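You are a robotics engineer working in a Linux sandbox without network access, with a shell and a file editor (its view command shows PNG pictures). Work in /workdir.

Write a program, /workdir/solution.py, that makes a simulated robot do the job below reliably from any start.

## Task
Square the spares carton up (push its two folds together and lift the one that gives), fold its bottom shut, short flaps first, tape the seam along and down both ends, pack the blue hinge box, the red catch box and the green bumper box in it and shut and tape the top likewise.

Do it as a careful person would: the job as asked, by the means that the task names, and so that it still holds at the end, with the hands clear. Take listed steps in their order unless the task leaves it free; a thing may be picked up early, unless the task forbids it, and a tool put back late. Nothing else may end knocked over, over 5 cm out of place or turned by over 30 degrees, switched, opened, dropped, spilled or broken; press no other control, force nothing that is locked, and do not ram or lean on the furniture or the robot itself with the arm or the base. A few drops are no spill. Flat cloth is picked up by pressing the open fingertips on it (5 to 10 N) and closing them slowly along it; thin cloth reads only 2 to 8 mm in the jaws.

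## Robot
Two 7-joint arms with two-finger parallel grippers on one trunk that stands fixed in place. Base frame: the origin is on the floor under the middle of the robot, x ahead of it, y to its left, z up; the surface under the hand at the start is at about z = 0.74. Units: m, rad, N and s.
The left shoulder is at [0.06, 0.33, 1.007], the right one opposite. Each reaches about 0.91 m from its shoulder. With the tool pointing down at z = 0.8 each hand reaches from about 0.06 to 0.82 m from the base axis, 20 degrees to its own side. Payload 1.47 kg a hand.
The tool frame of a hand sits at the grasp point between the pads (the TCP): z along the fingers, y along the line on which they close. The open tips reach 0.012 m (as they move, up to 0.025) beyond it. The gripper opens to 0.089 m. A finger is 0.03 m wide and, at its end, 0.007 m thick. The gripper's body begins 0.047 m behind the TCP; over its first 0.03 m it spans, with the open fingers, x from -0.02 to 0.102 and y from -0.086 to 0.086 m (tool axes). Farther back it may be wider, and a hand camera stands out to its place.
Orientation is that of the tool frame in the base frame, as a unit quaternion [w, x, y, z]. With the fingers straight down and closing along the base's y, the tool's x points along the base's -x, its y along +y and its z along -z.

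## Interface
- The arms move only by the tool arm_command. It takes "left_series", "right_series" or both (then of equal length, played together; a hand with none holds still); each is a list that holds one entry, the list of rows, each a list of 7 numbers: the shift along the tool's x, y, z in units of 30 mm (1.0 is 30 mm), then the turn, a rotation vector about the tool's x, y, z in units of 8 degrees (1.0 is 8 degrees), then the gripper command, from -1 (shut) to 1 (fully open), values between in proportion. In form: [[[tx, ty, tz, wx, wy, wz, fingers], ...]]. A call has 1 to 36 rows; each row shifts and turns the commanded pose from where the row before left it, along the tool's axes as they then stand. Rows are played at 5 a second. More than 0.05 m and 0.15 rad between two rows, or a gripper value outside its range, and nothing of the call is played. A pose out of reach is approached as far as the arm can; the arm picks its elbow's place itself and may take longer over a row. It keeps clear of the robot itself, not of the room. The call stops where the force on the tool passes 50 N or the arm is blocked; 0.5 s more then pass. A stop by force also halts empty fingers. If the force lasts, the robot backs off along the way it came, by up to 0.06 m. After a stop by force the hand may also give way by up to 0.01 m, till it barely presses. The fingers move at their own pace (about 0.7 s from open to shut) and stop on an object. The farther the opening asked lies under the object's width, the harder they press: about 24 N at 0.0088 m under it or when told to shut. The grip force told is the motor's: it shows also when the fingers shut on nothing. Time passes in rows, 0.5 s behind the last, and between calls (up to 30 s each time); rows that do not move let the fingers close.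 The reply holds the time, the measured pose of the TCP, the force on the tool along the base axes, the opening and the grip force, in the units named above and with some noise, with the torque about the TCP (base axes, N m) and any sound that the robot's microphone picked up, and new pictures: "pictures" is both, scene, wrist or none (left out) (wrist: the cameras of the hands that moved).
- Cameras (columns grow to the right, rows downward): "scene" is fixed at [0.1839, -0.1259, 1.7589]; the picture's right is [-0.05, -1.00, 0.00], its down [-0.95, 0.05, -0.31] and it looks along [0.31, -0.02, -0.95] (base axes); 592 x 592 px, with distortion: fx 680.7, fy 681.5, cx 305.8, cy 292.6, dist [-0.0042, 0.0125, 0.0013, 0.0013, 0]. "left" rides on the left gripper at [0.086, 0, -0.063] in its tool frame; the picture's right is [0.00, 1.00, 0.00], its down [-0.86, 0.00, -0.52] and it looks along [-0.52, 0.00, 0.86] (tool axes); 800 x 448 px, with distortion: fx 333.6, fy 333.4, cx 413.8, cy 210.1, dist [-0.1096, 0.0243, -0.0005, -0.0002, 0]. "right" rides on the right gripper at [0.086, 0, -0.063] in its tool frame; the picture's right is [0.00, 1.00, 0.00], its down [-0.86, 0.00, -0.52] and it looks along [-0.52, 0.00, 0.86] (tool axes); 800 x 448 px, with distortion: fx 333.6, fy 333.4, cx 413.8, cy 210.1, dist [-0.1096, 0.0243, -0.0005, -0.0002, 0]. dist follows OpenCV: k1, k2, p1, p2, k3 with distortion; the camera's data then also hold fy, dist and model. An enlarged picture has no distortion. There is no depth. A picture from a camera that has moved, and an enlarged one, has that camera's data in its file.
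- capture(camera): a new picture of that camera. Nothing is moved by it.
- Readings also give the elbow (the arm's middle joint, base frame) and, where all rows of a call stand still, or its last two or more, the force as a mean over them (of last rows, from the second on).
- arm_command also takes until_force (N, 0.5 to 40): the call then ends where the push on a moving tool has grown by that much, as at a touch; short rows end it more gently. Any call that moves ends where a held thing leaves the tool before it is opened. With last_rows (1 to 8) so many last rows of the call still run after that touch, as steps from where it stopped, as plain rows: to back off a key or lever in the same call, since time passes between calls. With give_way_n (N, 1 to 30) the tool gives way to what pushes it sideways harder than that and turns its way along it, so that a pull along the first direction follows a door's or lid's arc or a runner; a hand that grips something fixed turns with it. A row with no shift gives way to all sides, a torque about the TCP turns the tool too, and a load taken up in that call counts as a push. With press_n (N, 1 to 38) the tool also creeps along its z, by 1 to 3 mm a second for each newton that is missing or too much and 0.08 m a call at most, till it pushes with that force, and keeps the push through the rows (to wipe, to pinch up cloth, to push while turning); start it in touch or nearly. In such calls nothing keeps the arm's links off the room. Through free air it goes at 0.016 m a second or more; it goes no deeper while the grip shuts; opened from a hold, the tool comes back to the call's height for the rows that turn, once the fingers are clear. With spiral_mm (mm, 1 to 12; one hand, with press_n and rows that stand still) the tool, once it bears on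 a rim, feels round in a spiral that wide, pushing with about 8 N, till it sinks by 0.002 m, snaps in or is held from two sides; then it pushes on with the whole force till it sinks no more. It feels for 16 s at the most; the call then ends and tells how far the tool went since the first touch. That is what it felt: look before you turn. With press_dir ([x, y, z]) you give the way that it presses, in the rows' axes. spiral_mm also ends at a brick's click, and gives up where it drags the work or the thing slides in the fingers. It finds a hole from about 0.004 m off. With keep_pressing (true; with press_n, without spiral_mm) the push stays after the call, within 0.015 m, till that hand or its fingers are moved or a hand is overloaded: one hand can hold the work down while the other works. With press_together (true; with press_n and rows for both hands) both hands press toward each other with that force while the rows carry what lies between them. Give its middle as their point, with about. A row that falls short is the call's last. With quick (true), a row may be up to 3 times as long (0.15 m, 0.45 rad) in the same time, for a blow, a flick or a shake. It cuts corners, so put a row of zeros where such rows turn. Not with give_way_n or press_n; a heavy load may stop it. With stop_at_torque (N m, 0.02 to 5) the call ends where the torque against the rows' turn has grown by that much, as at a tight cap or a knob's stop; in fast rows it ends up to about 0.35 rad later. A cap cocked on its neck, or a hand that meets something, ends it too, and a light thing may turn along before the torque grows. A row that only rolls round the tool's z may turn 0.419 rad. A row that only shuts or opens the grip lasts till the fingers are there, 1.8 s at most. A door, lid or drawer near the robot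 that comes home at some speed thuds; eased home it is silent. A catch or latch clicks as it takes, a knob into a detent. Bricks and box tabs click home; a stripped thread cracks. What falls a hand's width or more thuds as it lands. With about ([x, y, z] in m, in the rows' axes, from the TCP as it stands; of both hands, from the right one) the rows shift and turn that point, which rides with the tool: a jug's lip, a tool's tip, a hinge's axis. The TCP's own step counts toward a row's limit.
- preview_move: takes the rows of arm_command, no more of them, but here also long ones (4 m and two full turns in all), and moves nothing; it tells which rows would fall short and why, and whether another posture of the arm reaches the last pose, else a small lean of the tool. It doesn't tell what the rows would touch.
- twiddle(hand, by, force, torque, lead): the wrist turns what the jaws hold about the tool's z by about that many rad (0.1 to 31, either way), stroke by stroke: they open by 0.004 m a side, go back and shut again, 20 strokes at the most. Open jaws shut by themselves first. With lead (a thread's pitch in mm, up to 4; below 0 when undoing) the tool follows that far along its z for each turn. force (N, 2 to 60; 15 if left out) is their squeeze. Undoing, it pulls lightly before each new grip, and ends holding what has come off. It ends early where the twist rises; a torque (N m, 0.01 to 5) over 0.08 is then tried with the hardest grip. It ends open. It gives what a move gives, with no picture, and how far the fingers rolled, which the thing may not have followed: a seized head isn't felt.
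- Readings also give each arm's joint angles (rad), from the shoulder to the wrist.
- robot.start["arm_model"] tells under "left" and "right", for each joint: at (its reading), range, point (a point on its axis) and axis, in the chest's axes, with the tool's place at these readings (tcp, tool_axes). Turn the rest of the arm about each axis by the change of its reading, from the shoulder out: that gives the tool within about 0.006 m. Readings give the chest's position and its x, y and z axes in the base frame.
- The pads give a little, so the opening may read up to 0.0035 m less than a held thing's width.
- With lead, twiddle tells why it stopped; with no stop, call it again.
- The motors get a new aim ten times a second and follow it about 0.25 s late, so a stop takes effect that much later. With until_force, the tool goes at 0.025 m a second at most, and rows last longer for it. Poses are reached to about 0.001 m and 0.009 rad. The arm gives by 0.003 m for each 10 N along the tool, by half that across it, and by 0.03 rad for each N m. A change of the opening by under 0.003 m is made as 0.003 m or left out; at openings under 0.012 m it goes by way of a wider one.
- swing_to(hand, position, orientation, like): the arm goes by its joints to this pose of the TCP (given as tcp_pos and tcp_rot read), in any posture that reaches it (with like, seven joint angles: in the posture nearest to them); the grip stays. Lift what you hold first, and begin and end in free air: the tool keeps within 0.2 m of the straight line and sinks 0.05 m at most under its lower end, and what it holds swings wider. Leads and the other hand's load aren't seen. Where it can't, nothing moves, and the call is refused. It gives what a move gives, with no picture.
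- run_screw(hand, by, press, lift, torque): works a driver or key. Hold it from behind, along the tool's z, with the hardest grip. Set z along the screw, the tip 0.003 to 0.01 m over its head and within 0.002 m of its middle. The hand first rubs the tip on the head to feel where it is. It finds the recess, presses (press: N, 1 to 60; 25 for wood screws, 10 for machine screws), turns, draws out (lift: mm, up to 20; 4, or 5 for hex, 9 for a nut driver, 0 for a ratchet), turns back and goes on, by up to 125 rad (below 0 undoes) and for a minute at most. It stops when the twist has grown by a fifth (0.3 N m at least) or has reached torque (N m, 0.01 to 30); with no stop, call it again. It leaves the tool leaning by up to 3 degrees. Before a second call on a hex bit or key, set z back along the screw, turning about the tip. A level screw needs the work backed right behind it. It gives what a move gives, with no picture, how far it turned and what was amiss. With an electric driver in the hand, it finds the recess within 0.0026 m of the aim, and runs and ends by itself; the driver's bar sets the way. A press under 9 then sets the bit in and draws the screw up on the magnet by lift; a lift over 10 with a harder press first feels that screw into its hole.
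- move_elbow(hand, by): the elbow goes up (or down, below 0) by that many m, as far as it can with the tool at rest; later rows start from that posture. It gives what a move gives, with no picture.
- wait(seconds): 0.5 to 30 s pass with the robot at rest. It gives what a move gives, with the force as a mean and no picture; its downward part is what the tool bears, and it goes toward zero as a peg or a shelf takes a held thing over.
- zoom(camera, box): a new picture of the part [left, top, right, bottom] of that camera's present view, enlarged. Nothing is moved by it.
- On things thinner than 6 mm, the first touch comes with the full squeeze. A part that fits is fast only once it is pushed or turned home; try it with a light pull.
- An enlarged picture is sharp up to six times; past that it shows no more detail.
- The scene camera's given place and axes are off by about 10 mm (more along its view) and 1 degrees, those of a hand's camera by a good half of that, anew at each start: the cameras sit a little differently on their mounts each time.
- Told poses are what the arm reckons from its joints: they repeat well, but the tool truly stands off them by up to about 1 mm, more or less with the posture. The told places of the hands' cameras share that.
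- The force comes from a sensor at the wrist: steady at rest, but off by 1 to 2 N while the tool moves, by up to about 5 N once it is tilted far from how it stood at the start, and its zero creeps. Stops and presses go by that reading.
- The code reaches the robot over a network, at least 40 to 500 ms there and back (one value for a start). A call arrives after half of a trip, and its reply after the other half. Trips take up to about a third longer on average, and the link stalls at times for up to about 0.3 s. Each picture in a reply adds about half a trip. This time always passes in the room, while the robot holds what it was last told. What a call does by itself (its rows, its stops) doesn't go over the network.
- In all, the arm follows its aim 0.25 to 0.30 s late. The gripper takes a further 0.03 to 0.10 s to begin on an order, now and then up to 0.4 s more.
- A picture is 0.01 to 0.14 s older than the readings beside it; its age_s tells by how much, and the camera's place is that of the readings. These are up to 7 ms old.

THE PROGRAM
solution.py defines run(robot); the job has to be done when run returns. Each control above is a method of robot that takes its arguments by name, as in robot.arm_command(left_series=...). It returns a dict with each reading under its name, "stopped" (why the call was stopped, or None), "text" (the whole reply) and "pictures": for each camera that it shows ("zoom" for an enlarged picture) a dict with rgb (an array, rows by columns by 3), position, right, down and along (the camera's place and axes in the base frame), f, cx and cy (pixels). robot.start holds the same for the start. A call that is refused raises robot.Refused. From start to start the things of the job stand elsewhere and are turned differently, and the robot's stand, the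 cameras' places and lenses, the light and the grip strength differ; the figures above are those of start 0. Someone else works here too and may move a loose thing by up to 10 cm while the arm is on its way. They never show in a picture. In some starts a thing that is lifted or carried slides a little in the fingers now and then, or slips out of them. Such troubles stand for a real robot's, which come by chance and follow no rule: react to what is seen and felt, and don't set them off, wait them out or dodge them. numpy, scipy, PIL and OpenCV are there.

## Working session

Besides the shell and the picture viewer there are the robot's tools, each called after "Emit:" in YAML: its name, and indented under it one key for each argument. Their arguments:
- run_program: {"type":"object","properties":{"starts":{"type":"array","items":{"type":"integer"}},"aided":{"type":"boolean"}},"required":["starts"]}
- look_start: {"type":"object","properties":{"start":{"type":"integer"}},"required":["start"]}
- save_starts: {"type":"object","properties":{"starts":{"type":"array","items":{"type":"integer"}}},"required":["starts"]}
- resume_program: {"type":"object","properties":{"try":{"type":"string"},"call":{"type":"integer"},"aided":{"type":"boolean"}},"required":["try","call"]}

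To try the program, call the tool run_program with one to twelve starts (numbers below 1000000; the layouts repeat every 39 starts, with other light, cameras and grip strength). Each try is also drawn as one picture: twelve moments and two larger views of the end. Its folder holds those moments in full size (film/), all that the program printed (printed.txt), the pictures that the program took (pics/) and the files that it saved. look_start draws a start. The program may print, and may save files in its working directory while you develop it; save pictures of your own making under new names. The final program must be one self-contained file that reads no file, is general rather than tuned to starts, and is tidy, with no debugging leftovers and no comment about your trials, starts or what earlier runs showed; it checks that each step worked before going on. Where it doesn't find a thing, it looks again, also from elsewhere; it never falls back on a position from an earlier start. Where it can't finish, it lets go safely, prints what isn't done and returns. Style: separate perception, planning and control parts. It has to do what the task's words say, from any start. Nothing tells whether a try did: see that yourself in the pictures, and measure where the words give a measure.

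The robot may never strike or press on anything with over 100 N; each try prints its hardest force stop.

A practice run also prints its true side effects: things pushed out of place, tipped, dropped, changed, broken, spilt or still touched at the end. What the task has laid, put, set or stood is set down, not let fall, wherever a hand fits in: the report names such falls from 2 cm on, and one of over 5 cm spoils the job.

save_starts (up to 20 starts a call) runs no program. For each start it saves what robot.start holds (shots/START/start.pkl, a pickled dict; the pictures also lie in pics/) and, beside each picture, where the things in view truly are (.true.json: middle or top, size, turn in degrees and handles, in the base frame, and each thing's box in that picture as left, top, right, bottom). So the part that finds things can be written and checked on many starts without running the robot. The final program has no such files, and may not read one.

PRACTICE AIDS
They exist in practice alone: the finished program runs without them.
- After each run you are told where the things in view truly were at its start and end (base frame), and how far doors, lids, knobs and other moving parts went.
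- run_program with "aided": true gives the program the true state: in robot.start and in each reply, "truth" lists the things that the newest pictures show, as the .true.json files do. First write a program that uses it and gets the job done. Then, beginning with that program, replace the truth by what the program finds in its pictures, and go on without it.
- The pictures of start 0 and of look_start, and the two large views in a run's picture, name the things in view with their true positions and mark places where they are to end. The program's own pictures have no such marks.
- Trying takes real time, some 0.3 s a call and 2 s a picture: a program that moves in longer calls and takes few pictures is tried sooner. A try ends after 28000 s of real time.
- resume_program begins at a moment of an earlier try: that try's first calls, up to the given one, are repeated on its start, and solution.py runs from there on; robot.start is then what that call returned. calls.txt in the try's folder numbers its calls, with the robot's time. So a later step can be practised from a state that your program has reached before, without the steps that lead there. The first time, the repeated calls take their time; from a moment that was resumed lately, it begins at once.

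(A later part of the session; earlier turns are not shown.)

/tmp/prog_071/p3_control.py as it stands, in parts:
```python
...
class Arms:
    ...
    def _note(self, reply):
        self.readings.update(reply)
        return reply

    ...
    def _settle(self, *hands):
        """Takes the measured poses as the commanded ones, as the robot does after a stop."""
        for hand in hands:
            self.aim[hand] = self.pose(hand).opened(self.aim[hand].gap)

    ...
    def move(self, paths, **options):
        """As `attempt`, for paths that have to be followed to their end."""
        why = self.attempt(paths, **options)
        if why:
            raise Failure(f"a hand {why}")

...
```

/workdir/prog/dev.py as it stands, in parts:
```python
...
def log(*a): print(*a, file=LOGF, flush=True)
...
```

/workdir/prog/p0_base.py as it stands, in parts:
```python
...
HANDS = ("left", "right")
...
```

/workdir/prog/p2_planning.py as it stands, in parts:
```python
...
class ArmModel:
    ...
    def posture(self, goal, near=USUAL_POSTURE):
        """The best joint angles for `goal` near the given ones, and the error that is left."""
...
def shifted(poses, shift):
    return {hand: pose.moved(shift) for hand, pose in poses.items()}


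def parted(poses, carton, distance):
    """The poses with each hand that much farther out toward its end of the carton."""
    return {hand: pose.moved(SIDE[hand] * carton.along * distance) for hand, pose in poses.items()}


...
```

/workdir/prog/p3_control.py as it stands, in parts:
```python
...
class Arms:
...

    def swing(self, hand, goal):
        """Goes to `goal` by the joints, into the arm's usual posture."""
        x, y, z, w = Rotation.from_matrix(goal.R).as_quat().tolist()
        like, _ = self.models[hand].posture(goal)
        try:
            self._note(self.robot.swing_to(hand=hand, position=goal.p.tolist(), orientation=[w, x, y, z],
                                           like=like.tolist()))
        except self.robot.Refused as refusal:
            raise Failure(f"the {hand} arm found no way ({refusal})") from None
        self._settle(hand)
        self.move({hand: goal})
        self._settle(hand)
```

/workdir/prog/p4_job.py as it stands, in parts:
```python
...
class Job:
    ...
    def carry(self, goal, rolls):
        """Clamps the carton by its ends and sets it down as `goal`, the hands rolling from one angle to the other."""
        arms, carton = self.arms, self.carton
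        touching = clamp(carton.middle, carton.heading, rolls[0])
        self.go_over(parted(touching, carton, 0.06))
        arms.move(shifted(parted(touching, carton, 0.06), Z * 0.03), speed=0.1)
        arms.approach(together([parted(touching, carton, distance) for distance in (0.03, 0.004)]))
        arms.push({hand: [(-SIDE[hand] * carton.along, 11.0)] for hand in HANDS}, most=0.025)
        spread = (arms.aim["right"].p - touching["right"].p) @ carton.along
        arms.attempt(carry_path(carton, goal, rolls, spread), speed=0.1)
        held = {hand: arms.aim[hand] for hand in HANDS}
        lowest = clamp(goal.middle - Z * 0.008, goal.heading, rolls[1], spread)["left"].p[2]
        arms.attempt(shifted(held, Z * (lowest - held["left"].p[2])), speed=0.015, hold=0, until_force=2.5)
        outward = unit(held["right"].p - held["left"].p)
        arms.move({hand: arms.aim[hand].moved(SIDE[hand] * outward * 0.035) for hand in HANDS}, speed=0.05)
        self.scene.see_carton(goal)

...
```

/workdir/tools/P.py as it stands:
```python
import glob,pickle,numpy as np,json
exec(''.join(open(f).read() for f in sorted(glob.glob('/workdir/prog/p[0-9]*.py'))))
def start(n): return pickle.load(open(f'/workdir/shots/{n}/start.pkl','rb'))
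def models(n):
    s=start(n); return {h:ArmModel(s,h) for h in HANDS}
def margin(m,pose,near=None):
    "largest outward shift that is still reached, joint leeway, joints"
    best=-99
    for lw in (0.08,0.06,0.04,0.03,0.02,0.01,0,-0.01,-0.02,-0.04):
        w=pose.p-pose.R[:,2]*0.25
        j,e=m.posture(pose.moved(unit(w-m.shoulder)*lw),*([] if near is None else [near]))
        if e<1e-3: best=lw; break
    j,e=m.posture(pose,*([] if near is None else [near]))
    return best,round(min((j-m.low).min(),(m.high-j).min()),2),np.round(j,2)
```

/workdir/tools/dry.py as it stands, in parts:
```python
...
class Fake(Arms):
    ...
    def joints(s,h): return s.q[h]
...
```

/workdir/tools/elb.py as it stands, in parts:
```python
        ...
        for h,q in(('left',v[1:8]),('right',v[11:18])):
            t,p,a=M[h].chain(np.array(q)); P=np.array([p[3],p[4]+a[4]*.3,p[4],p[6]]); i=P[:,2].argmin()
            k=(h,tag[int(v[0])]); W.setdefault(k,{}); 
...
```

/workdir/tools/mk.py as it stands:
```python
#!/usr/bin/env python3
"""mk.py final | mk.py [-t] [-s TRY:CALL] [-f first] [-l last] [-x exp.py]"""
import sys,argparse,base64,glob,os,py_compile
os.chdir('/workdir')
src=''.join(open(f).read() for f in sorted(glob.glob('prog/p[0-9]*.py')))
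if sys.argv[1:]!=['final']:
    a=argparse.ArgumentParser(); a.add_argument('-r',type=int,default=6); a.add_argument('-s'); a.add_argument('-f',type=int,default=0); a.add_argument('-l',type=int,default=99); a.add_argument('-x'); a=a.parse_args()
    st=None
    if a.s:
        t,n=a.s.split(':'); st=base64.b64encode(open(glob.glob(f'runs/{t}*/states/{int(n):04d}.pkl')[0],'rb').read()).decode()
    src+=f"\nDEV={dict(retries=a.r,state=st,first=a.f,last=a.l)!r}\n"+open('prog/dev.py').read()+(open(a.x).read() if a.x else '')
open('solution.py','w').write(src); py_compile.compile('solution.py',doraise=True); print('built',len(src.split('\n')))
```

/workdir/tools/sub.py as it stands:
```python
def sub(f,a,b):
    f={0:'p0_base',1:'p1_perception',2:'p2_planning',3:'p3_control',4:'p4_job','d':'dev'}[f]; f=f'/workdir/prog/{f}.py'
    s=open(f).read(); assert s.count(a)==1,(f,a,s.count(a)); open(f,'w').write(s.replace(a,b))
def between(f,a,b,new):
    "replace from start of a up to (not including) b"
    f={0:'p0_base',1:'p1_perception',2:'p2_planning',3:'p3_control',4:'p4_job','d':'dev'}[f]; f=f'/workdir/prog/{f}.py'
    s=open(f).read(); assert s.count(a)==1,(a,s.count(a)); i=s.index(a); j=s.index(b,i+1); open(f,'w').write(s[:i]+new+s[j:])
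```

```bash
cd /workdir; sed -i 's/p\[4\]+a\[4\]\*.3,/p[4]+a[4]*.3*np.sign(a[4]@(p[3]-p[4])),/' tools/elb.py; python3 tools/elb.py 076 077 078 079 | grep -v leant; for r in 076_start127:196:199 077_start142:226:230 077_start143:212:215 079_start153:247:251; do IFS=: read d a b <<<$r; awk -v a=$a -v b=$b '$1>=a-4&&$1<=b' runs/$d/joints.txt; echo; done; grep leant runs/076_start127/log.txt
```

```text
('left', '1 bend_past_square') 0.132 j7 [0.6  0.21 0.87] 076_start131 107 [0.21, 0.69, -0.06, 1.78, 0.94, 1.08, 0.77]  all: [132 132 133 134 134 135 135 135 136 137]
('left', '1 pick_box') 0.122 j7 [0.71 0.01 0.86] 078_start146 87 [0.71, 1.33, -0.59, 1.0, -0.3, 0.17, 1.11]  all: [121 162 166 168 171 173 175 176 178 180]
('left', '1 pull_box') 0.156 j7 [0.79 0.25 0.9 ] 078_start146 50 [0.02, 1.25, 0.1, 0.98, -0.43, 0.04, 0.32]  all: [156]
('left', '1 put_box') 0.125 j7 [0.45 0.07 0.86] 078_start146 92 [1.45, 0.84, -0.85, 1.97, -0.03, 1.24, 2.33]  all: [124 161 167 169 171 175 177 178 179 182]
('left', '2 carry bottom') 0.103 j7 [0.52 0.22 0.84] 077_start143 113 [-0.47, 0.73, 0.63, 2.12, 1.63, 0.88, -0.9]  all: [102 102 103 103 103 104 104 104 105 105]
('left', '3 carry lying') 0.085 wrist [0.38 0.27 0.82] 076_start127 199 [-1.1, 1.67, 1.06, 2.34, -0.95, -0.15, 0.83]  all: [ 84 100 103 104 104 104 105 106 109 114]
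('left', '3 carry upright') 0.110 j7 [0.49 0.2  0.85] 076_start127 212 [-1.01, 1.43, 1.11, 2.33, -0.55, -0.02, 1.03]  all: [110 111 112 113 113 115 115 116 116 118]
('right', '2 carry bottom') 0.101 j7 [ 0.39 -0.25  0.84] 076_start130 120 [-0.02, 0.34, 0.12, 2.68, 2.5, 1.23, -1.2]  all: [100 103 103 103 103 103 104 104 104 105]
('right', '2 pick_gun') 0.130 j7 [ 0.54 -0.75  0.87] 078_start179 156 [-0.67, 0.89, -0.07, 1.48, 1.32, 0.73, -2.0]  all: [130 130 131 132 133 134 134 135 135 136]
('right', '2 return_gun') 0.121 j7 [ 0.53 -0.58  0.86] 076_start133 194 [-0.08, 0.68, -0.46, 1.97, 1.92, 0.85, -2.35]  all: [120 125 127 128 128 129 130 131 131 136]
('right', '3 carry lying') 0.091 wrist [ 0.24 -0.34  0.83] 078_start146 241 [1.65, -1.46, -2.35, 2.76, -0.93, -0.6, 0.68]  all: [ 91  97 100 101 103 104 104 105 107 124]
('right', '3 carry upright') 0.111 j7 [ 0.38 -0.32  0.85] 076_start127 213 [0.2, 0.27, -0.29, 2.67, 2.05, 1.1, -0.64]  all: [110 112 112 113 113 113 114 114 115 117]
('right', '4 pick_box') 0.124 j7 [ 0.74 -0.09  0.86] 078_start146 323 [0.29, 1.24, -0.01, 0.94, -1.28, 0.31, 1.52]  all: [123 466 467 468 468 468 469 470 471 471]
('right', '4 put_box') 0.122 j7 [0.6  0.16 0.86] 078_start146 331 [0.66, 1.29, 0.09, 0.85, -1.31, 0.47, 1.53]  all: [121]
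('right', '5 pick_gun') 0.130 j7 [ 0.54 -0.57  0.87] 076_start133 364 [-0.84, 0.7, 0.5, 1.91, 1.53, 0.26, -2.3]  all: [129 131 131 132 133 133 134 135 135 136]
('right', '5 return_gun') 0.122 j7 [ 0.42 -0.57  0.86] 076_start128 409 [-0.61, 0.41, 0.01, 2.31, 1.79, 0.73, -2.61]  all: [122 127 128 129 129 130 130 131 133 138]
193 (-0.24,1.12,1.33,0.97,-0.07,1.77,1.95)(0.33,0.34,1.12) (-0.33,-0.84,-0.39,2.70,0.70,1.46,1.68)(-0.12,-0.29,1.24)
194 (-0.17,1.35,1.23,0.97,-0.20,1.63,1.78)(0.35,0.33,1.05) (-0.24,-0.49,-0.52,2.92,0.81,1.15,1.19)(-0.04,-0.33,1.29)
195 (-0.18,1.34,1.21,1.15,-0.19,1.45,1.80)(0.35,0.33,1.05) (-0.04,-0.33,-0.44,2.92,1.14,1.00,1.06)(0.01,-0.35,1.30)
196 (-0.17,1.34,1.21,1.15,-0.18,1.45,1.80)(0.35,0.33,1.05) (-0.03,-0.33,-0.43,2.92,1.16,0.99,1.06)(0.01,-0.35,1.30)
197 (-0.17,1.34,1.20,1.15,-0.18,1.45,1.80)(0.35,0.33,1.05) (-0.02,-0.33,-0.42,2.92,1.18,0.97,1.07)(0.01,-0.35,1.30)
198 (-1.10,1.64,1.07,2.35,-0.94,-0.16,0.85)(0.23,0.57,0.96) (0.17,0.28,-0.20,2.76,2.33,1.34,-1.15)(0.19,-0.32,1.27)
199 (-1.10,1.67,1.06,2.34,-0.95,-0.15,0.83)(0.23,0.57,0.95) (0.17,0.33,-0.19,2.75,2.33,1.38,-1.18)(0.20,-0.32,1.27)

222 (-0.54,0.48,0.71,1.69,0.64,1.42,1.42)(0.22,0.39,1.25) (-0.62,-0.13,0.33,2.33,1.00,1.42,1.23)(0.08,-0.32,1.30)
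223 (-0.45,0.77,0.62,1.77,0.56,1.14,1.23)(0.28,0.40,1.19) (-0.63,0.28,0.41,2.40,1.05,1.05,0.91)(0.17,-0.39,1.28)
224 (-0.36,0.82,0.64,1.81,0.60,1.00,1.22)(0.30,0.39,1.18) (-0.53,0.39,0.47,2.37,1.17,0.90,0.87)(0.21,-0.39,1.26)
225 (-0.35,0.82,0.64,1.81,0.60,0.99,1.23)(0.30,0.39,1.18) (-0.52,0.40,0.48,2.37,1.18,0.89,0.88)(0.21,-0.39,1.26)
226 (-0.35,0.81,0.64,1.81,0.61,0.98,1.23)(0.30,0.38,1.18) (-0.52,0.40,0.48,2.36,1.17,0.89,0.88)(0.21,-0.39,1.26)
227 (-0.35,0.81,0.64,1.81,0.61,0.98,1.23)(0.30,0.38,1.18) (-0.52,0.40,0.48,2.36,1.17,0.89,0.88)(0.21,-0.39,1.26)
228 (0.06,1.11,0.61,1.22,0.37,1.31,1.38)(0.34,0.28,1.10) (-0.73,-0.02,0.33,2.85,1.43,0.99,0.68)(0.11,-0.35,1.30)
229 (0.05,1.13,0.63,1.21,0.34,1.30,1.38)(0.34,0.29,1.09) (-0.73,0.03,0.33,2.84,1.44,0.98,0.65)(0.12,-0.36,1.30)
230 (0.02,1.16,0.61,1.14,0.33,1.37,1.37)(0.35,0.29,1.09) (-0.80,0.01,0.25,2.86,1.30,1.02,0.64)(0.11,-0.36,1.30)

208 (0.01,0.33,0.80,1.23,-0.11,1.60,2.07)(0.19,0.29,1.27) (-0.28,-0.62,0.07,2.18,0.22,1.53,1.77)(-0.06,-0.29,1.28)
210 (-0.12,0.91,0.87,0.97,0.32,1.78,1.77)(0.32,0.32,1.16) (-0.38,-0.75,-0.35,2.65,0.74,1.50,1.62)(-0.10,-0.29,1.25)
211 (-0.04,1.14,0.79,0.98,0.21,1.60,1.60)(0.34,0.31,1.10) (-0.31,-0.40,-0.45,2.86,0.85,1.19,1.14)(-0.01,-0.33,1.30)
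212 (-0.03,1.13,0.82,1.14,0.21,1.44,1.60)(0.34,0.30,1.10) (-0.14,-0.26,-0.35,2.87,1.14,1.05,1.04)(0.03,-0.34,1.30)
213 (-0.03,1.13,0.82,1.15,0.21,1.43,1.60)(0.34,0.30,1.10) (-0.13,-0.26,-0.34,2.87,1.16,1.04,1.04)(0.03,-0.34,1.30)
214 (-0.02,1.13,0.82,1.15,0.21,1.43,1.60)(0.34,0.30,1.10) (-0.13,-0.26,-0.33,2.87,1.18,1.03,1.05)(0.03,-0.34,1.30)
215 (-1.12,1.65,1.26,2.44,0.14,-0.17,-0.12)(0.23,0.57,0.97) (0.08,0.27,-0.11,2.76,2.32,1.32,-1.17)(0.19,-0.33,1.27)

243 (-0.08,0.66,0.16,1.76,0.84,1.30,1.06)(0.28,0.34,1.21) (0.16,0.29,-0.40,2.37,1.19,1.23,0.83)(0.19,-0.33,1.27)
244 (-0.01,0.71,0.21,1.78,0.90,1.17,1.06)(0.29,0.32,1.20) (0.22,0.38,-0.31,2.34,1.35,1.15,0.80)(0.22,-0.31,1.26)
245 (0.00,0.70,0.21,1.79,0.91,1.16,1.06)(0.29,0.32,1.20) (0.23,0.38,-0.30,2.34,1.35,1.15,0.80)(0.21,-0.31,1.26)
246 (0.00,0.70,0.21,1.79,0.91,1.15,1.06)(0.29,0.32,1.20) (0.23,0.39,-0.30,2.33,1.35,1.15,0.81)(0.22,-0.31,1.26)
247 (0.00,0.70,0.21,1.79,0.91,1.15,1.06)(0.29,0.32,1.20) (0.23,0.39,-0.30,2.33,1.35,1.15,0.81)(0.22,-0.31,1.26)
248 (0.26,1.03,0.27,1.20,0.66,1.40,1.24)(0.32,0.25,1.12) (0.08,-0.01,-0.47,2.86,1.43,0.99,0.67)(0.10,-0.35,1.30)
249 (0.26,1.04,0.27,1.19,0.66,1.40,1.24)(0.33,0.25,1.11) (0.07,0.03,-0.47,2.85,1.46,1.00,0.64)(0.12,-0.35,1.30)
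250 (0.22,1.08,0.25,1.11,0.64,1.47,1.23)(0.33,0.26,1.10) (-0.00,0.02,-0.55,2.87,1.32,1.03,0.63)(0.11,-0.36,1.30)
251 (0.19,0.84,0.29,0.99,0.67,1.72,1.48)(0.30,0.27,1.16) (-0.24,-0.80,-0.37,2.85,0.78,1.22,1.52)(-0.12,-0.31,1.25)

[199] 491s x6 |l F(-1.6,0.0,0.3) e(-6,-3,6) r(-0.7,0.4,0.3) |r F(1.6,-0.1,-0.6) e(5,2,6) r(-0.6,0.6,-0.6) !! the left forearm leant on something, up to 4 N stopped in row 6 (left hand): touch
```

```bash
cd /workdir; python3 - <<'E'
exec(open('/workdir/tools/sub.py').read())
sub(3,'''    def swing(self, hand, goal):''','''    def raise_elbows(self):
        """Puts the elbows as high as they go, so that the forearms stay off the table."""
        for hand in HANDS:
            with suppress(self.robot.Refused):
                self._note(self.robot.move_elbow(hand=hand, by=0.3))
        self._settle(*HANDS)

    def swing(self, hand, goal):''')
sub(4,'''        arms.move(shifted(parted(touching, carton, 0.06), Z * 0.03), speed=0.1)
''','''        arms.move(shifted(parted(touching, carton, 0.06), Z * 0.03), speed=0.1)
        arms.raise_elbows()
''')
E
python3 tools/mk.py -s 079_start155:244 -f 3 -l 4
```

```text
built 2295
```

Emit:
resume_program:
  try: "079_start155"
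  call: 244
  aided: true

```text
start 155: the program ran to its end; ended at 616 s after 44 calls; force stops 0; side effects: none; picture: runs/080_start155/film.png
truly, at the start (base frame, m): blue hinge box middle [0.531, 0.051, 0.758], turned -76.0 degrees; spares carton inside top [0.567, -0.149, 0.813], turned 171.0 degrees; red catch box middle [0.763, 0.186, 0.759], turned 103.0 degrees; green bumper box middle [0.683, 0.07, 0.754], turned 123.0 degrees; spares carton back top flap middle [0.409, -0.258, 0.751], turned to 0.0 degrees (shut 90.0, open 0.0); spares carton back wall middle [0.422, -0.172, 0.751], turned to 178.0 degrees (shut 90.0, open 0.0); spares carton right wall middle [0.392, -0.168, 0.744], turned to 2.0 degrees (shut 90.0, open 0.0); spares carton back bottom flap middle [0.435, -0.087, 0.751], turned to 0.0 degrees (shut 90.0, open 0.0); spares carton front top flap middle [0.547, -0.279, 0.742], turned to 0.0 degrees (shut 90.0, open 0.0); spares carton left top flap middle [0.578, -0.28, 0.748], turned to 0.0 degrees (shut 90.0, open 0.0); spares carton left wall middle [0.59, -0.198, 0.748], turned to 2.0 degrees (shut 90.0, open 0.0); spares carton front bottom flap middle [0.574, -0.108, 0.742], turned to 0.0 degrees (shut 90.0, open 0.0); spares carton left bottom flap middle [0.603, -0.117, 0.748], turned to 0.0 degrees (shut 90.0, open 0.0); red tape gun middle [0.602, -0.5, 0.769], turned 28.0 degrees
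truly, at the end (base frame, m): spares carton middle [0.5, -0.221, 0.792], turned -129.0 degrees; blue hinge box middle [0.412, 0.244, 0.758], turned 55.0 degrees; spares carton inside top [0.444, -0.175, 0.748], turned -129.0 degrees; red catch box middle [0.739, 0.139, 0.759], turned 100.0 degrees; green bumper box middle [0.681, 0.244, 0.754], turned -80.0 degrees; spares carton left top flap middle [0.506, -0.099, 0.875], turned to 0.0 degrees (shut 90.0, open 0.0); spares carton front top flap middle [0.499, -0.22, 0.879], turned to 1.3 degrees (shut 90.0, open 0.0); spares carton back top flap middle [0.385, -0.136, 0.879], turned to 0.6 degrees (shut 90.0, open 0.0); spares carton right top flap middle [0.378, -0.257, 0.875], turned to -0.1 degrees (shut 90.0, open 0.0); spares carton left wall middle [0.506, -0.099, 0.792], turned to 87.4 degrees (shut 90.0, open 0.0); spares carton back wall middle [0.384, -0.135, 0.793], turned to 92.6 degrees (shut 90.0, open 0.0); spares carton right wall middle [0.378, -0.257, 0.792], turned to 87.4 degrees (shut 90.0, open 0.0); spares carton left bottom flap middle [0.485, -0.127, 0.746], turned to 91.2 degrees (shut 90.0, open 0.0); red tape gun middle [0.604, -0.501, 0.769], turned 27.0 degrees; spares carton front bottom flap middle [0.472, -0.198, 0.742], turned to 90.2 degrees (shut 90.0, open 0.0); spares carton right bottom flap middle [0.399, -0.228, 0.746], turned to 89.9 degrees (shut 90.0, open 0.0)
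truly, parts that move: spares carton back top flap turns from 90 (shut) to 0 (open) degrees: 0 at the start, 0 to 4 on the way, 0.6 at the end; spares carton back wall turns from 90 (shut) to 0 (open) degrees: 178 at the start, 45.8 to 178 on the way, 92.6 at the end; spares carton right wall turns from 90 (shut) to 0 (open) degrees: 2 at the start, 2 to 134.2 on the way, 87.4 at the end; spares carton back bottom flap turns from 90 (shut) to 0 (open) degrees: 0 at the start, 0 to 90.3 on the way, 89.9 at the end; spares carton front top flap turns from 90 (shut) to 0 (open) degrees: 0 at the start, -2.3 to 1.5 on the way, 1.3 at the end; spares carton left top flap turns from 90 (shut) to 0 (open) degrees: 0 at the start, 0 to 0 on the way, 0 at the end; spares carton left wall turns from 90 (shut) to 0 (open) degrees: 2 at the start, 2 to 134.2 on the way, 87.4 at the end; spares carton front bottom flap turns from 90 (shut) to 0 (open) degrees: 0 at the start, -0.1 to 90.3 on the way, 90.2 at the end
finished @288
```

```bash
cd /workdir; d=$(ls -d runs/* | tail -1); grep -E "elbow|^--|!!|>>" $d/log.txt | cut -c1-200; awk '{print $1, $2, $3}' $d/joints.txt | head -14; python3 tools/elb.py $(basename $d)
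```

```text
-- bring_carton upright @244
-- carry lying (0.5000,-0.0600) h-102.0 a90.0 (2,-0,1,1,90,90,90,90) [ 0.34906585 -1.22173048] @244
[247] 529s move_elbow |l F(-0.4,0.2,-0.6) !! left hand out of reach, : row 1 lq(-0.15,1.35,1.23,0.95,-0.20,1.62,1.79) el(0.35,0.32,1.05)
[248] 530s move_elbow |r F(0.5,-0.8,-0.5) !! right hand out of reach, : row 1 rq(-0.56,-0.40,-0.23,2.88,0.89,1.26,1.10) el(-0.00,-0.30,1.30)
[252] 542s x31 |l F(-1.0,-1.2,-0.4) e(-7,-1,24) |r F(2.5,0.0,-0.3) e(4,3,25) r(-0.4,0.5,-0.5) !! the left forearm leant on something, up to 19 N stops so far: 1 stopped in row 31 (left hand): the arm 
[253] 544s x14 |l F(-1.2,-0.7,-1.2) e(0,1,42) r(1.2,0.7,-0.2) |r F(2.6,0.0,-0.3) e(0,1,33) !! the left forearm leant on something, up to 57 N hardest press of base, trunk or arm so far: 56 N stops so 
[254] 546s x5 |l F(-0.6,0.1,-0.6) e(-1,-0,-1) |r F(0.8,-0.5,-1.0) !! the left forearm leant on something, up to 15 N hardest press of base, trunk or arm so far: 56 N stops so far: 2
[255] 547s x4 |l F(-0.4,0.0,0.0) e(-1,1,-1) |r F(0.8,-0.8,-1.2) !! hardest press of base, trunk or arm so far: 56 N stops so far: 2
[256] 552s x20 |l F(-0.6,0.3,-0.7) e(-1,2,-1) |r F(-0.3,-0.1,-0.5) !! hardest press of base, trunk or arm so far: 56 N stops so far: 2
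  >> find_carton[2] lying (0.5016,-0.0562) h-99.8 a87.5 (1,-1,1,0,90,90,90,90) s=0.86 ERR (0.9,-0.7) h-0.1 a-0.0 true(1,-0,1,0) 0.2s
-- carry upright (0.5000,-0.0600) h-102.0 a90.0 (1,-1,1,0,90,90,90,90) [ 0.78539816 -0.78539816] @258
[259] 556s x14 |l F(-0.3,0.4,-1.0) |r F(0.7,-1.1,-1.1) !! hardest press of base, trunk or arm so far: 56 N stops so far: 2
[260] 559s x8 |l F(-0.3,0.6,-0.8) |r F(0.7,-1.0,-1.1) !! hardest press of base, trunk or arm so far: 56 N stops so far: 2
[261] 560s move_elbow |l F(-0.5,0.3,-0.8) !! left hand out of reach, : row 1 hardest press of base, trunk or arm so far: 56 N stops so far: 2 lq(-0.06,0.81,0.12,1.50,0.79,1.64,1.57) el(0.31,0.34,1.17)
[262] 561s move_elbow |r F(0.7,-0.8,-0.8) !! right hand out of reach, : row 1 hardest press of base, trunk or arm so far: 56 N stops so far: 2 rq(-0.21,0.50,-0.07,2.03,0.92,1.54,1.38) el(0.24,-0.37,1.
[263] 565s x16 |l F(-0.6,0.4,-0.7) |r F(1.0,-0.6,-1.4) !! hardest press of base, trunk or arm so far: 56 N stops so far: 2
[264] 566s x3 |l F(-4.1,0.6,0.2) e(-3,1,0) |r F(4.3,-1.8,-0.7) e(2,0,0) !! hardest press of base, trunk or arm so far: 56 N stops so far: 2
[265] 567s x2 |l F(-9.4,1.3,-0.6) e(-8,2,-0) r(0.2,0.5,0.6) |r F(10.0,-2.7,0.1) e(6,1,-0) !! hardest press of base, trunk or arm so far: 56 N stops so far: 2
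[266] 568s x2 |l F(-10.7,1.5,-0.7) e(-9,3,-0) r(0.2,0.5,0.8) |r F(11.8,-2.5,0.1) e(7,1,-0) !! hardest press of base, trunk or arm so far: 56 N stops so far: 2
[267] 576s x35 |l F(-9.8,1.7,0.0) e(-9,3,-0) r(-0.1,0.3,0.7) |r F(9.8,-2.3,-2.0) e(6,-0,-1) !! hardest press of base, trunk or arm so far: 56 N stops so far: 2
[268] 578s x6 |l F(-1.5,0.6,-0.6) e(-10,3,11) r(0.2,0.4,0.9) |r F(2.3,-1.7,0.0) e(6,0,9) !! hardest press of base, trunk or arm so far: 56 N stops so far: 2 stopped in row 4 (right hand): touch
[269] 579s x5 |l F(-0.4,0.1,-0.7) |r F(0.6,-0.4,-0.8) !! hardest press of base, trunk or arm so far: 56 N stops so far: 2
[270] 581s x5 |l F(-0.5,0.3,-0.9) |r F(0.2,-0.3,-1.0) !! hardest press of base, trunk or arm so far: 56 N stops so far: 2
[271] 585s x14 |l F(-0.6,0.2,-0.4) |r F(0.1,-0.4,0.0) !! hardest press of base, trunk or arm so far: 56 N stops so far: 2
  >> find_carton[2] upright (0.5006,-0.0596) h-103.4 a92.1 (2,-0,1,-2,90,90,90,90) s=0.80 ERR (0.8,-1.0) h0.3 a-0.4 true(1,-0,1,0) 2.4s
-- carry upright (0.4400,-0.1800) h-127.0 a90.0 (2,-0,1,-2,90,90,90,90) [0.26179939 0.26179939] @273
[274] 591s x12 |l F(-0.5,0.2,-0.6) |r F(0.4,-1.0,-0.8) !! hardest press of base, trunk or arm so far: 56 N stops so far: 2
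[275] 594s x10 |l F(-0.4,0.3,-0.6) |r F(0.6,-0.6,-0.9) !! hardest press of base, trunk or arm so far: 56 N stops so far: 2
[276] 594s move_elbow |l F(-0.3,0.1,-0.6) !! left hand out of reach, : row 1 hardest press of base, trunk or arm so far: 56 N stops so far: 2 lq(-0.10,0.67,0.19,1.75,0.83,1.29,1.07) el(0.28,0.34,1.20)
[277] 595s move_elbow |r F(0.6,-0.6,-0.8) !! right hand out of reach, : row 1 hardest press of base, trunk or arm so far: 56 N stops so far: 2 rq(-0.15,0.26,-0.08,2.39,1.14,1.16,0.85) el(0.18,-0.35,1.
[278] 599s x16 |l F(-0.4,0.2,-0.6) |r F(0.5,-0.3,-0.8) !! hardest press of base, trunk or arm so far: 56 N stops so far: 2
[279] 600s x3 |l F(-4.3,1.5,-1.0) e(-3,1,0) |r F(4.4,-1.8,-0.3) e(2,0,0) !! hardest press of base, trunk or arm so far: 56 N stops so far: 2
[280] 601s x2 |l F(-8.9,1.9,-0.8) e(-7,3,0) r(0.4,0.1,0.8) |r F(9.9,-2.4,0.7) e(5,1,0) !! hardest press of base, trunk or arm so far: 56 N stops so far: 2
[281] 602s x2 |l F(-10.0,2.0,-0.6) e(-9,4,0) r(0.4,0.2,0.7) |r F(11.2,-2.8,1.0) e(6,1,0) g60.9/3 !! hardest press of base, trunk or arm so far: 56 N stops so far: 2
[282] 606s x15 |l F(-9.6,6.2,-1.4) e(-8,6,-0) r(0.5,0.5,0.8) |r F(9.5,-6.8,-0.4) e(4,-2,0) !! hardest press of base, trunk or arm so far: 56 N stops so far: 2
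[283] 608s x6 |l F(-1.5,1.0,-1.4) e(-9,6,9) r(0.6,0.5,0.8) |r F(2.1,-1.5,0.2) e(4,-2,9) !! hardest press of base, trunk or arm so far: 56 N stops so far: 2 stopped in row 4 (right hand): touch
[284] 609s x5 |l F(-0.1,0.1,-0.6) |r F(0.6,-0.7,-0.6) !! hardest press of base, trunk or arm so far: 56 N stops so far: 2
[285] 611s x5 |l F(-0.0,0.2,-0.4) |r F(0.7,-0.9,-0.7) !! hardest press of base, trunk or arm so far: 56 N stops so far: 2
[286] 615s x14 |l F(-0.1,0.2,-0.4) |r F(0.3,-0.3,-0.3) !! hardest press of base, trunk or arm so far: 56 N stops so far: 2
  >> find_carton[2] upright (0.4411,-0.1792) h-128.8 a92.1 (-1,-1,1,0,90,90,90,90) s=0.82 ERR (1.6,-0.0) h0.2 a-0.4 true(1,-0,1,0) 2.4s
245 (-0.22,1.12,1.33,0.96,-0.07,1.76,1.96)(0.33,0.34,1.12) (-0.61,-0.73,-0.20,2.65,0.80,1.62,1.53)(-0.07,-0.25,1.26)
246 (-0.15,1.35,1.23,0.95,-0.20,1.62,1.79)(0.35,0.32,1.05) (-0.56,-0.40,-0.23,2.88,0.89,1.26,1.10)(-0.00,-0.30,1.30)
247 (-0.15,1.35,1.23,0.95,-0.20,1.62,1.79)(0.35,0.32,1.05) (-0.56,-0.40,-0.23,2.88,0.89,1.26,1.10)(-0.00,-0.30,1.30)
248 (-0.15,1.35,1.23,0.95,-0.20,1.62,1.79)(0.35,0.32,1.05) (-0.56,-0.40,-0.23,2.88,0.89,1.26,1.10)(-0.00,-0.30,1.30)
249 (-0.15,1.35,1.21,1.13,-0.20,1.44,1.81)(0.35,0.32,1.05) (-0.41,-0.27,-0.11,2.88,1.16,1.11,1.02)(0.03,-0.33,1.30)
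250 (-0.14,1.35,1.20,1.13,-0.19,1.44,1.81)(0.35,0.32,1.05) (-0.40,-0.27,-0.10,2.88,1.18,1.10,1.03)(0.03,-0.32,1.30)
251 (-0.14,1.35,1.20,1.13,-0.19,1.44,1.80)(0.35,0.32,1.05) (-0.39,-0.27,-0.10,2.88,1.19,1.09,1.03)(0.03,-0.32,1.30)
252 (-1.11,1.59,1.12,2.38,-0.89,-0.15,0.85)(0.23,0.57,0.98) (-0.20,0.17,0.16,2.77,2.29,1.23,-1.14)(0.16,-0.34,1.29)
253 (-1.12,1.61,1.13,2.38,-0.90,-0.14,0.83)(0.23,0.57,0.97) (-0.20,0.20,0.16,2.77,2.29,1.24,-1.16)(0.17,-0.34,1.28)
254 (-1.26,1.70,1.16,2.38,-0.90,0.01,0.78)(0.20,0.59,0.95) (-0.27,0.19,0.09,2.78,2.15,1.27,-1.14)(0.17,-0.35,1.28)
255 (-1.29,1.46,1.43,2.46,-0.76,0.03,0.98)(0.19,0.60,1.03) (-0.22,-0.38,0.12,2.85,2.04,1.03,-0.65)(0.00,-0.31,1.30)
256 (-0.65,0.52,1.39,1.44,-0.38,1.54,2.00)(0.21,0.38,1.26) (0.09,0.28,0.09,1.32,0.11,1.58,1.22)(0.19,-0.31,1.27)
259 (-0.79,1.05,1.25,1.54,0.13,1.50,2.20)(0.28,0.48,1.14) (-0.22,0.24,-0.07,2.01,0.90,1.72,1.59)(0.18,-0.36,1.28)
260 (-0.73,1.22,1.10,1.56,0.03,1.37,2.06)(0.30,0.48,1.09) (-0.21,0.50,-0.06,2.03,0.92,1.54,1.38)(0.24,-0.37,1.24)
080_start155 [252]  !! the left forearm leant on something, up to 19 N stops so far: 1 sto
080_start155 [253]  !! the left forearm leant on something, up to 57 N hardest press of ba
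080_start155 [254]  !! the left forearm leant on something, up to 15 N hardest press of ba
('left', '3 carry lying') 0.115 wrist [0.38 0.28 0.85] 080_start155 252 [-1.11, 1.59, 1.12, 2.38, -0.89, -0.15, 0.85]  all: [114]
('left', '3 carry upright') 0.114 j7 [0.49 0.2  0.85] 080_start155 268 [-0.05, 0.52, 0.28, 2.22, 1.78, 0.88, -0.47]  all: [114]
('right', '3 carry lying') 0.128 j7 [ 0.37 -0.29  0.87] 080_start155 253 [-0.2, 0.2, 0.16, 2.77, 2.29, 1.24, -1.16]  all: [127]
('right', '3 carry upright') 0.113 j7 [ 0.39 -0.29  0.85] 080_start155 268 [-0.04, 0.26, 0.06, 2.65, 2.15, 0.99, -0.68]  all: [112]
```

```bash
cd /workdir; for d in runs/07[6-9]*; do n=$(grep -m1 "^-- carry lying" $d/log.txt | sed 's/.*@//'); [ -z "$n" ] && continue; e=$(awk -v n=$n '/^\[/{c=substr($1,2)+0; if(c>n+3 && $3 ~ /^x(2[5-9]|3[0-9])/){print c; exit}}' $d/log.txt); echo "$(basename $d | cut -c10-) $(awk -v n=$n -v e=$e '$1==n+2{split($2,a,")");split($3,b,")"); s=a[1]") "b[1]")"} $1==e{split($2,a,")");split($3,b,")"); print s, "->", a[1]") "b[1]")"}' $d/joints.txt)"; done | sed -E 's/([0-9]\.[0-9])[0-9]/\1/g'
```

```text
126 (0.1,1.0,0.2,0.9,0.6,1.7,1.4) (0.1,-0.6,-0.8,2.9,0.6,0.9,1.3) -> (-0.2,0.5,0.3,2.3,1.9,1.0,-1.0) (0.9,0.4,-0.9,2.7,2.4,1.5,-0.9)
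127 (-0.1,1.3,1.2,0.9,-0.2,1.6,1.7) (-0.2,-0.4,-0.5,2.9,0.8,1.1,1.1) -> (-1.1,1.6,1.0,2.3,-0.9,-0.1,0.8) (0.1,0.2,-0.2,2.7,2.3,1.3,-1.1)
128 (0.0,1.1,0.7,0.9,0.2,1.6,1.5) (-0.6,-0.3,-0.1,2.8,0.9,1.2,1.0) -> (-0.3,0.7,0.8,1.6,0.4,1.0,1.1) (-0.3,-0.5,0.1,2.9,1.3,0.9,0.8)
129 (0.1,1.1,0.5,0.8,0.4,1.7,1.5) (-0.6,-0.3,-0.1,2.8,0.9,1.2,1.0) -> (-0.6,0.7,0.8,2.2,1.8,0.7,-1.1) (-0.3,0.2,0.2,2.7,2.2,1.2,-1.2)
130 (0.0,1.0,0.6,0.9,0.3,1.6,1.5) (-0.1,-0.4,-0.6,2.8,0.8,1.1,1.1) -> (-1.0,1.2,1.2,2.2,1.6,0.1,-1.2) (0.2,0.2,-0.2,2.7,2.3,1.3,-1.1)
131 (0.1,0.9,0.2,1.0,0.6,1.6,1.4) (0.1,-0.4,-0.8,2.8,0.7,1.0,1.2) -> (-0.1,0.5,0.3,2.3,1.9,1.0,-1.0) (0.7,0.3,-0.7,2.7,2.4,1.4,-1.0)
132 (0.0,1.1,0.7,0.9,0.2,1.6,1.5) (-0.1,-0.5,-0.6,2.9,0.7,1.1,1.2) -> (0.0,1.0,0.7,1.1,0.2,1.4,1.5) (0.0,-0.5,-0.5,2.9,0.9,0.9,1.2)
133 (0.0,1.0,0.6,0.9,0.3,1.6,1.5) (0.3,-0.8,-1.1,2.9,0.3,0.8,1.5) -> (-1.0,1.2,1.2,2.2,1.6,0.1,-1.2) (1.6,-1.6,-2.1,2.8,-0.4,-0.6,0.1)
134 (0.4,1.0,-0.2,0.9,0.9,1.8,1.3) (-0.2,-0.4,-0.5,2.9,0.8,1.1,1.1) -> (0.4,0.5,-0.2,2.3,2.0,1.2,-0.9) (0.1,0.2,-0.1,2.7,2.3,1.3,-1.1)
135 (-0.0,1.1,0.7,1.0,0.2,1.5,1.5) (-0.2,-0.4,-0.4,2.8,0.8,1.1,1.1) -> (-1.1,1.6,1.2,2.4,0.2,-0.1,-0.2) (0.1,0.2,-0.1,2.7,2.3,1.3,-1.1)
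136 (-0.0,1.1,0.6,0.9,0.3,1.6,1.5) (-0.3,-0.4,-0.3,2.8,0.8,1.1,1.1) -> (-1.1,1.6,1.3,2.4,0.6,-0.1,-0.5) (-0.0,0.2,-0.0,2.7,2.3,1.3,-1.1)
138 (-0.0,1.1,0.8,0.9,0.1,1.6,1.6) (-0.1,-0.4,-0.5,2.8,0.8,1.1,1.1) -> (-1.1,1.6,1.2,2.4,-0.0,-0.1,0.0) (0.2,0.2,-0.2,2.7,2.3,1.3,-1.1)
139 (-0.0,1.1,0.8,0.9,0.1,1.6,1.6) (-0.4,-0.3,-0.2,2.8,0.8,1.2,1.1) -> (-0.4,0.9,1.0,1.7,0.2,0.9,1.2) (-0.2,-0.4,-0.0,2.9,1.3,0.8,0.8)
141 (-0.1,1.3,1.2,0.9,-0.1,1.6,1.7) (-0.1,-0.5,-0.6,2.9,0.7,1.1,1.2) -> (-1.1,1.5,1.1,2.3,-0.9,-0.1,0.8) (0.4,0.2,-0.4,2.7,2.3,1.3,-1.1)
142 (0.0,1.0,0.4,1.0,0.5,1.6,1.4) (-1.0,-0.3,0.2,2.8,1.0,1.3,1.0) -> (-0.4,0.6,0.6,2.3,1.9,0.9,-1.1) (-0.8,0.3,0.7,2.7,2.2,1.1,-1.3)
143 (-0.0,1.1,0.7,0.9,0.2,1.6,1.6) (-0.3,-0.4,-0.4,2.8,0.8,1.1,1.1) -> (-1.1,1.6,1.2,2.4,0.1,-0.1,-0.1) (0.0,0.2,-0.1,2.7,2.3,1.3,-1.1)
145 (0.1,1.0,0.2,0.9,0.6,1.7,1.4) (-0.4,-0.3,-0.2,2.8,0.9,1.2,1.1) -> (-0.2,0.5,0.3,2.3,1.9,1.0,-1.0) (-0.1,0.2,0.0,2.7,2.3,1.2,-1.2)
146 (0.4,1.0,-0.2,0.8,1.0,1.9,1.3) (0.3,-1.0,-1.3,2.9,-0.0,0.8,1.8) -> (0.5,0.5,-0.3,2.3,2.1,1.3,-0.9) (1.8,-1.4,-2.3,2.7,-0.7,-0.7,0.6)
147 (-0.0,1.0,0.6,1.0,0.3,1.6,1.5) (-0.3,-0.4,-0.3,2.8,0.8,1.2,1.1) -> (-1.1,1.6,1.3,2.3,0.7,-0.1,-0.6) (-0.0,0.2,0.0,2.7,2.3,1.3,-1.1)
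149 (-0.0,1.1,0.8,0.9,0.1,1.6,1.6) (-0.4,-0.4,-0.3,2.8,0.8,1.2,1.1) -> (-1.1,1.6,1.2,2.4,-0.0,-0.1,0.0) (-0.0,0.2,0.0,2.7,2.3,1.2,-1.2)
150 (-0.0,1.2,0.8,0.8,0.1,1.6,1.6) (-0.2,-0.4,-0.5,2.8,0.8,1.1,1.1) -> (-1.1,1.6,1.2,2.4,-0.0,-0.1,0.0) (0.1,0.2,-0.2,2.7,2.3,1.3,-1.1)
151 (0.5,1.0,-0.4,0.9,1.1,1.9,1.2) (0.4,-1.0,-1.3,2.9,0.0,0.8,1.8) -> (0.7,0.5,-0.5,2.3,2.1,1.4,-0.8) (1.8,-1.4,-2.2,2.7,-0.7,-0.7,0.6)
152 (0.1,1.1,0.4,0.8,0.4,1.7,1.5) (-0.1,-0.4,-0.6,2.8,0.8,1.0,1.2) -> (-0.6,0.7,0.8,2.2,1.8,0.7,-1.1) (0.3,0.2,-0.3,2.7,2.3,1.3,-1.1)
179 (0.2,1.0,0.2,0.9,0.6,1.7,1.4) (0.1,-0.6,-0.9,2.9,0.5,0.9,1.4) -> (-0.1,0.5,0.3,2.3,1.9,1.0,-1.0) (1.5,-1.8,-2.0,2.8,-0.0,-0.5,-0.1)
120 (-0.0,1.0,0.6,1.0,0.3,1.6,1.5) (-0.5,-0.3,-0.1,2.8,0.9,1.2,1.0) -> (-0.3,0.6,0.8,1.8,0.6,0.9,0.9) (-0.2,-0.4,0.0,2.9,1.4,0.8,0.6)
153 (0.2,1.0,0.1,0.9,0.6,1.7,1.4) (-0.2,-0.4,-0.5,2.8,0.8,1.1,1.1) -> (-0.0,0.5,0.2,2.3,1.9,1.1,-1.0) (0.1,0.2,-0.2,2.7,2.3,1.3,-1.1)
155 (-0.1,1.3,1.2,0.9,-0.2,1.6,1.7) (-0.5,-0.3,-0.2,2.8,0.8,1.2,1.0) -> (-1.1,1.5,1.1,2.3,-0.9,-0.1,0.8) (-0.2,0.1,0.1,2.7,2.3,1.2,-1.1)
161 (-0.0,1.1,0.7,0.9,0.2,1.6,1.5) (-0.2,-0.4,-0.5,2.8,0.8,1.1,1.1) -> (-1.1,1.6,1.3,2.4,0.3,-0.1,-0.2) (0.2,0.2,-0.2,2.7,2.3,1.3,-1.1)
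```

```bash
cd /workdir; python3 - <<'E'
exec(open('/workdir/tools/sub.py').read())
between(3,'    def raise_elbows(self):','    def swing(self, hand, goal):','''    def raise_elbows(self):
        """Takes up the usual posture again where an upper arm has rolled aside, which would bring its forearm low."""
        for hand in HANDS:
            if abs(self.joints(hand)[2] - self.models[hand].posture(self.aim[hand])[0][2]) > 0.2:
                self.swing(hand, self.aim[hand])

''')
sub(4,'''        arms.move(shifted(parted(touching, carton, 0.06), Z * 0.03), speed=0.1)
        arms.raise_elbows()
''','''        arms.raise_elbows()
        arms.move(shifted(parted(touching, carton, 0.06), Z * 0.03), speed=0.1)
''')
E
python3 tools/mk.py -s 079_start155:244 -f 3 -l 4
cat > tools/car.sh <<'E'
d=$(ls -d runs/${1:-}* | tail -1); grep -E "swing|^-- carry|leant|RETRY|>> find_carton" $d/log.txt | cut -c1-160; python3 tools/elb.py $(basename $d)
E
chmod +x tools/car.sh
```

```text
built 2294
```

Emit:
resume_program:
  try: "079_start155"
  call: 244
  aided: true

```text
start 155: the program ran to its end; ended at 614 s after 41 calls; force stops 0; side effects: none; picture: runs/081_start155/film.png
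truly, at the start (base frame, m): blue hinge box middle [0.531, 0.051, 0.758], turned -76.0 degrees; spares carton inside top [0.567, -0.149, 0.813], turned 171.0 degrees; red catch box middle [0.763, 0.186, 0.759], turned 103.0 degrees; green bumper box middle [0.683, 0.07, 0.754], turned 123.0 degrees; spares carton back top flap middle [0.409, -0.258, 0.751], turned to 0.0 degrees (shut 90.0, open 0.0); spares carton back wall middle [0.422, -0.172, 0.751], turned to 178.0 degrees (shut 90.0, open 0.0); spares carton right wall middle [0.392, -0.168, 0.744], turned to 2.0 degrees (shut 90.0, open 0.0); spares carton back bottom flap middle [0.435, -0.087, 0.751], turned to 0.0 degrees (shut 90.0, open 0.0); spares carton front top flap middle [0.547, -0.279, 0.742], turned to 0.0 degrees (shut 90.0, open 0.0); spares carton left top flap middle [0.578, -0.28, 0.748], turned to 0.0 degrees (shut 90.0, open 0.0); spares carton left wall middle [0.59, -0.198, 0.748], turned to 2.0 degrees (shut 90.0, open 0.0); spares carton front bottom flap middle [0.574, -0.108, 0.742], turned to 0.0 degrees (shut 90.0, open 0.0); spares carton left bottom flap middle [0.603, -0.117, 0.748], turned to 0.0 degrees (shut 90.0, open 0.0); red tape gun middle [0.602, -0.5, 0.769], turned 28.0 degrees
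truly, at the end (base frame, m): spares carton middle [0.501, -0.221, 0.792], turned -129.0 degrees; blue hinge box middle [0.41, 0.244, 0.758], turned 55.0 degrees; spares carton inside top [0.445, -0.176, 0.748], turned -129.0 degrees; red catch box middle [0.739, 0.139, 0.759], turned 100.0 degrees; green bumper box middle [0.681, 0.244, 0.754], turned -80.0 degrees; spares carton left top flap middle [0.507, -0.099, 0.875], turned to 0.0 degrees (shut 90.0, open 0.0); spares carton front top flap middle [0.5, -0.221, 0.879], turned to 1.2 degrees (shut 90.0, open 0.0); spares carton back top flap middle [0.386, -0.136, 0.879], turned to 0.6 degrees (shut 90.0, open 0.0); spares carton right top flap middle [0.379, -0.258, 0.875], turned to -0.1 degrees (shut 90.0, open 0.0); spares carton left wall middle [0.507, -0.099, 0.792], turned to 87.4 degrees (shut 90.0, open 0.0); spares carton back wall middle [0.385, -0.136, 0.793], turned to 92.6 degrees (shut 90.0, open 0.0); spares carton right wall middle [0.379, -0.258, 0.793], turned to 87.4 degrees (shut 90.0, open 0.0); spares carton left bottom flap middle [0.486, -0.128, 0.746], turned to 91.2 degrees (shut 90.0, open 0.0); red tape gun middle [0.604, -0.501, 0.769], turned 27.0 degrees; spares carton front bottom flap middle [0.473, -0.199, 0.742], turned to 90.2 degrees (shut 90.0, open 0.0); spares carton right bottom flap middle [0.4, -0.229, 0.746], turned to 89.9 degrees (shut 90.0, open 0.0)
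truly, parts that move: spares carton back top flap turns from 90 (shut) to 0 (open) degrees: 0 at the start, 0 to 0.6 on the way, 0.6 at the end; spares carton back wall turns from 90 (shut) to 0 (open) degrees: 178 at the start, 92.6 to 178 on the way, 92.6 at the end; spares carton right wall turns from 90 (shut) to 0 (open) degrees: 2 at the start, 2 to 87.4 on the way, 87.4 at the end; spares carton back bottom flap turns from 90 (shut) to 0 (open) degrees: 0 at the start, 0 to 90.1 on the way, 89.9 at the end; spares carton front top flap turns from 90 (shut) to 0 (open) degrees: 0 at the start, 0 to 1.5 on the way, 1.2 at the end; spares carton left top flap turns from 90 (shut) to 0 (open) degrees: 0 at the start, 0 to 0 on the way, 0 at the end; spares carton left wall turns from 90 (shut) to 0 (open) degrees: 2 at the start, 2 to 87.4 on the way, 87.4 at the end; spares carton front bottom flap turns from 90 (shut) to 0 (open) degrees: 0 at the start, 0 to 90.3 on the way, 90.2 at the end
finished @285
```

```bash
cd /workdir; tools/car.sh;  d=$(ls -d runs/* | tail -1); head -12 $d/joints.txt | tail -6
```

```text
-- carry lying (0.5000,-0.0600) h-102.0 a90.0 (2,-0,1,1,90,90,90,90) [ 0.34906585 -1.22173048] @244
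[246] 526s swing_to |l F(-0.6,0.3,-0.6) lq(0.23,0.79,0.15,0.91,0.78,1.94,1.57) el(0.30,0.27,1.18)
  >> find_carton[2] lying (0.4993,-0.0564) h-100.6 a87.5 (2,-0,1,0,90,90,90,90) s=0.86 ERR (1.1,-0.6) h-0.1 a0.0 true(1,-0,1,0) 0.3s
-- carry upright (0.5000,-0.0600) h-102.0 a90.0 (2,-0,1,0,90,90,90,90) [ 0.78539816 -0.78539816] @259
  >> find_carton[2] upright (0.4998,-0.0596) h-103.2 a92.1 (2,-0,1,-0,90,90,90,90) s=0.81 ERR (1.1,-1.1) h-0.0 a-0.3 true(1,-0,1,0) 2.6s
-- carry upright (0.4400,-0.1800) h-127.0 a90.0 (2,-0,1,-0,90,90,90,90) [0.26179939 0.26179939] @272
  >> find_carton[2] upright (0.4418,-0.1800) h-128.7 a92.4 (-1,-0,1,-0,90,90,90,90) s=0.80 ERR (1.9,-0.0) h0.2 a-0.3 true(1,-0,1,0) 2.8s
('left', '3 carry lying') 0.102 j7 [0.47 0.21 0.84] 081_start155 254 [0.01, 0.52, 0.15, 2.31, 2.0, 1.14, -1.03]  all: [102]
('left', '3 carry upright') 0.115 j7 [0.5  0.23 0.85] 081_start155 268 [-0.04, 0.51, 0.17, 2.22, 1.71, 0.97, -0.45]  all: [114]
('right', '3 carry lying') 0.104 j7 [ 0.36 -0.32  0.84] 081_start155 255 [-0.27, 0.3, 0.09, 2.75, 2.17, 1.3, -1.22]  all: [104]
('right', '3 carry upright') 0.114 j7 [ 0.39 -0.29  0.85] 081_start155 267 [-0.04, 0.26, 0.05, 2.64, 2.15, 0.98, -0.68]  all: [114]
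251 (0.34,0.98,0.15,1.10,0.74,1.59,1.37)(0.31,0.23,1.13) (-0.39,-0.28,-0.09,2.88,1.19,1.08,1.03)(0.03,-0.32,1.30)
252 (0.34,0.98,0.15,1.10,0.74,1.60,1.37)(0.31,0.23,1.13) (-0.39,-0.28,-0.09,2.88,1.20,1.08,1.04)(0.03,-0.32,1.30)
253 (0.01,0.50,0.16,2.32,2.00,1.14,-1.01)(0.24,0.32,1.24) (-0.21,0.28,0.16,2.74,2.30,1.26,-1.22)(0.19,-0.35,1.27)
254 (0.01,0.52,0.15,2.31,2.00,1.14,-1.03)(0.25,0.32,1.24) (-0.21,0.31,0.16,2.73,2.31,1.28,-1.24)(0.20,-0.35,1.27)
255 (-0.04,0.52,0.11,2.31,1.92,1.19,-1.00)(0.25,0.33,1.24) (-0.27,0.30,0.09,2.75,2.17,1.30,-1.22)(0.19,-0.36,1.27)
256 (-0.04,0.06,0.13,2.40,1.81,1.10,-0.61)(0.13,0.33,1.30) (-0.21,-0.39,0.13,2.85,2.06,1.02,-0.65)(0.00,-0.31,1.30)
```

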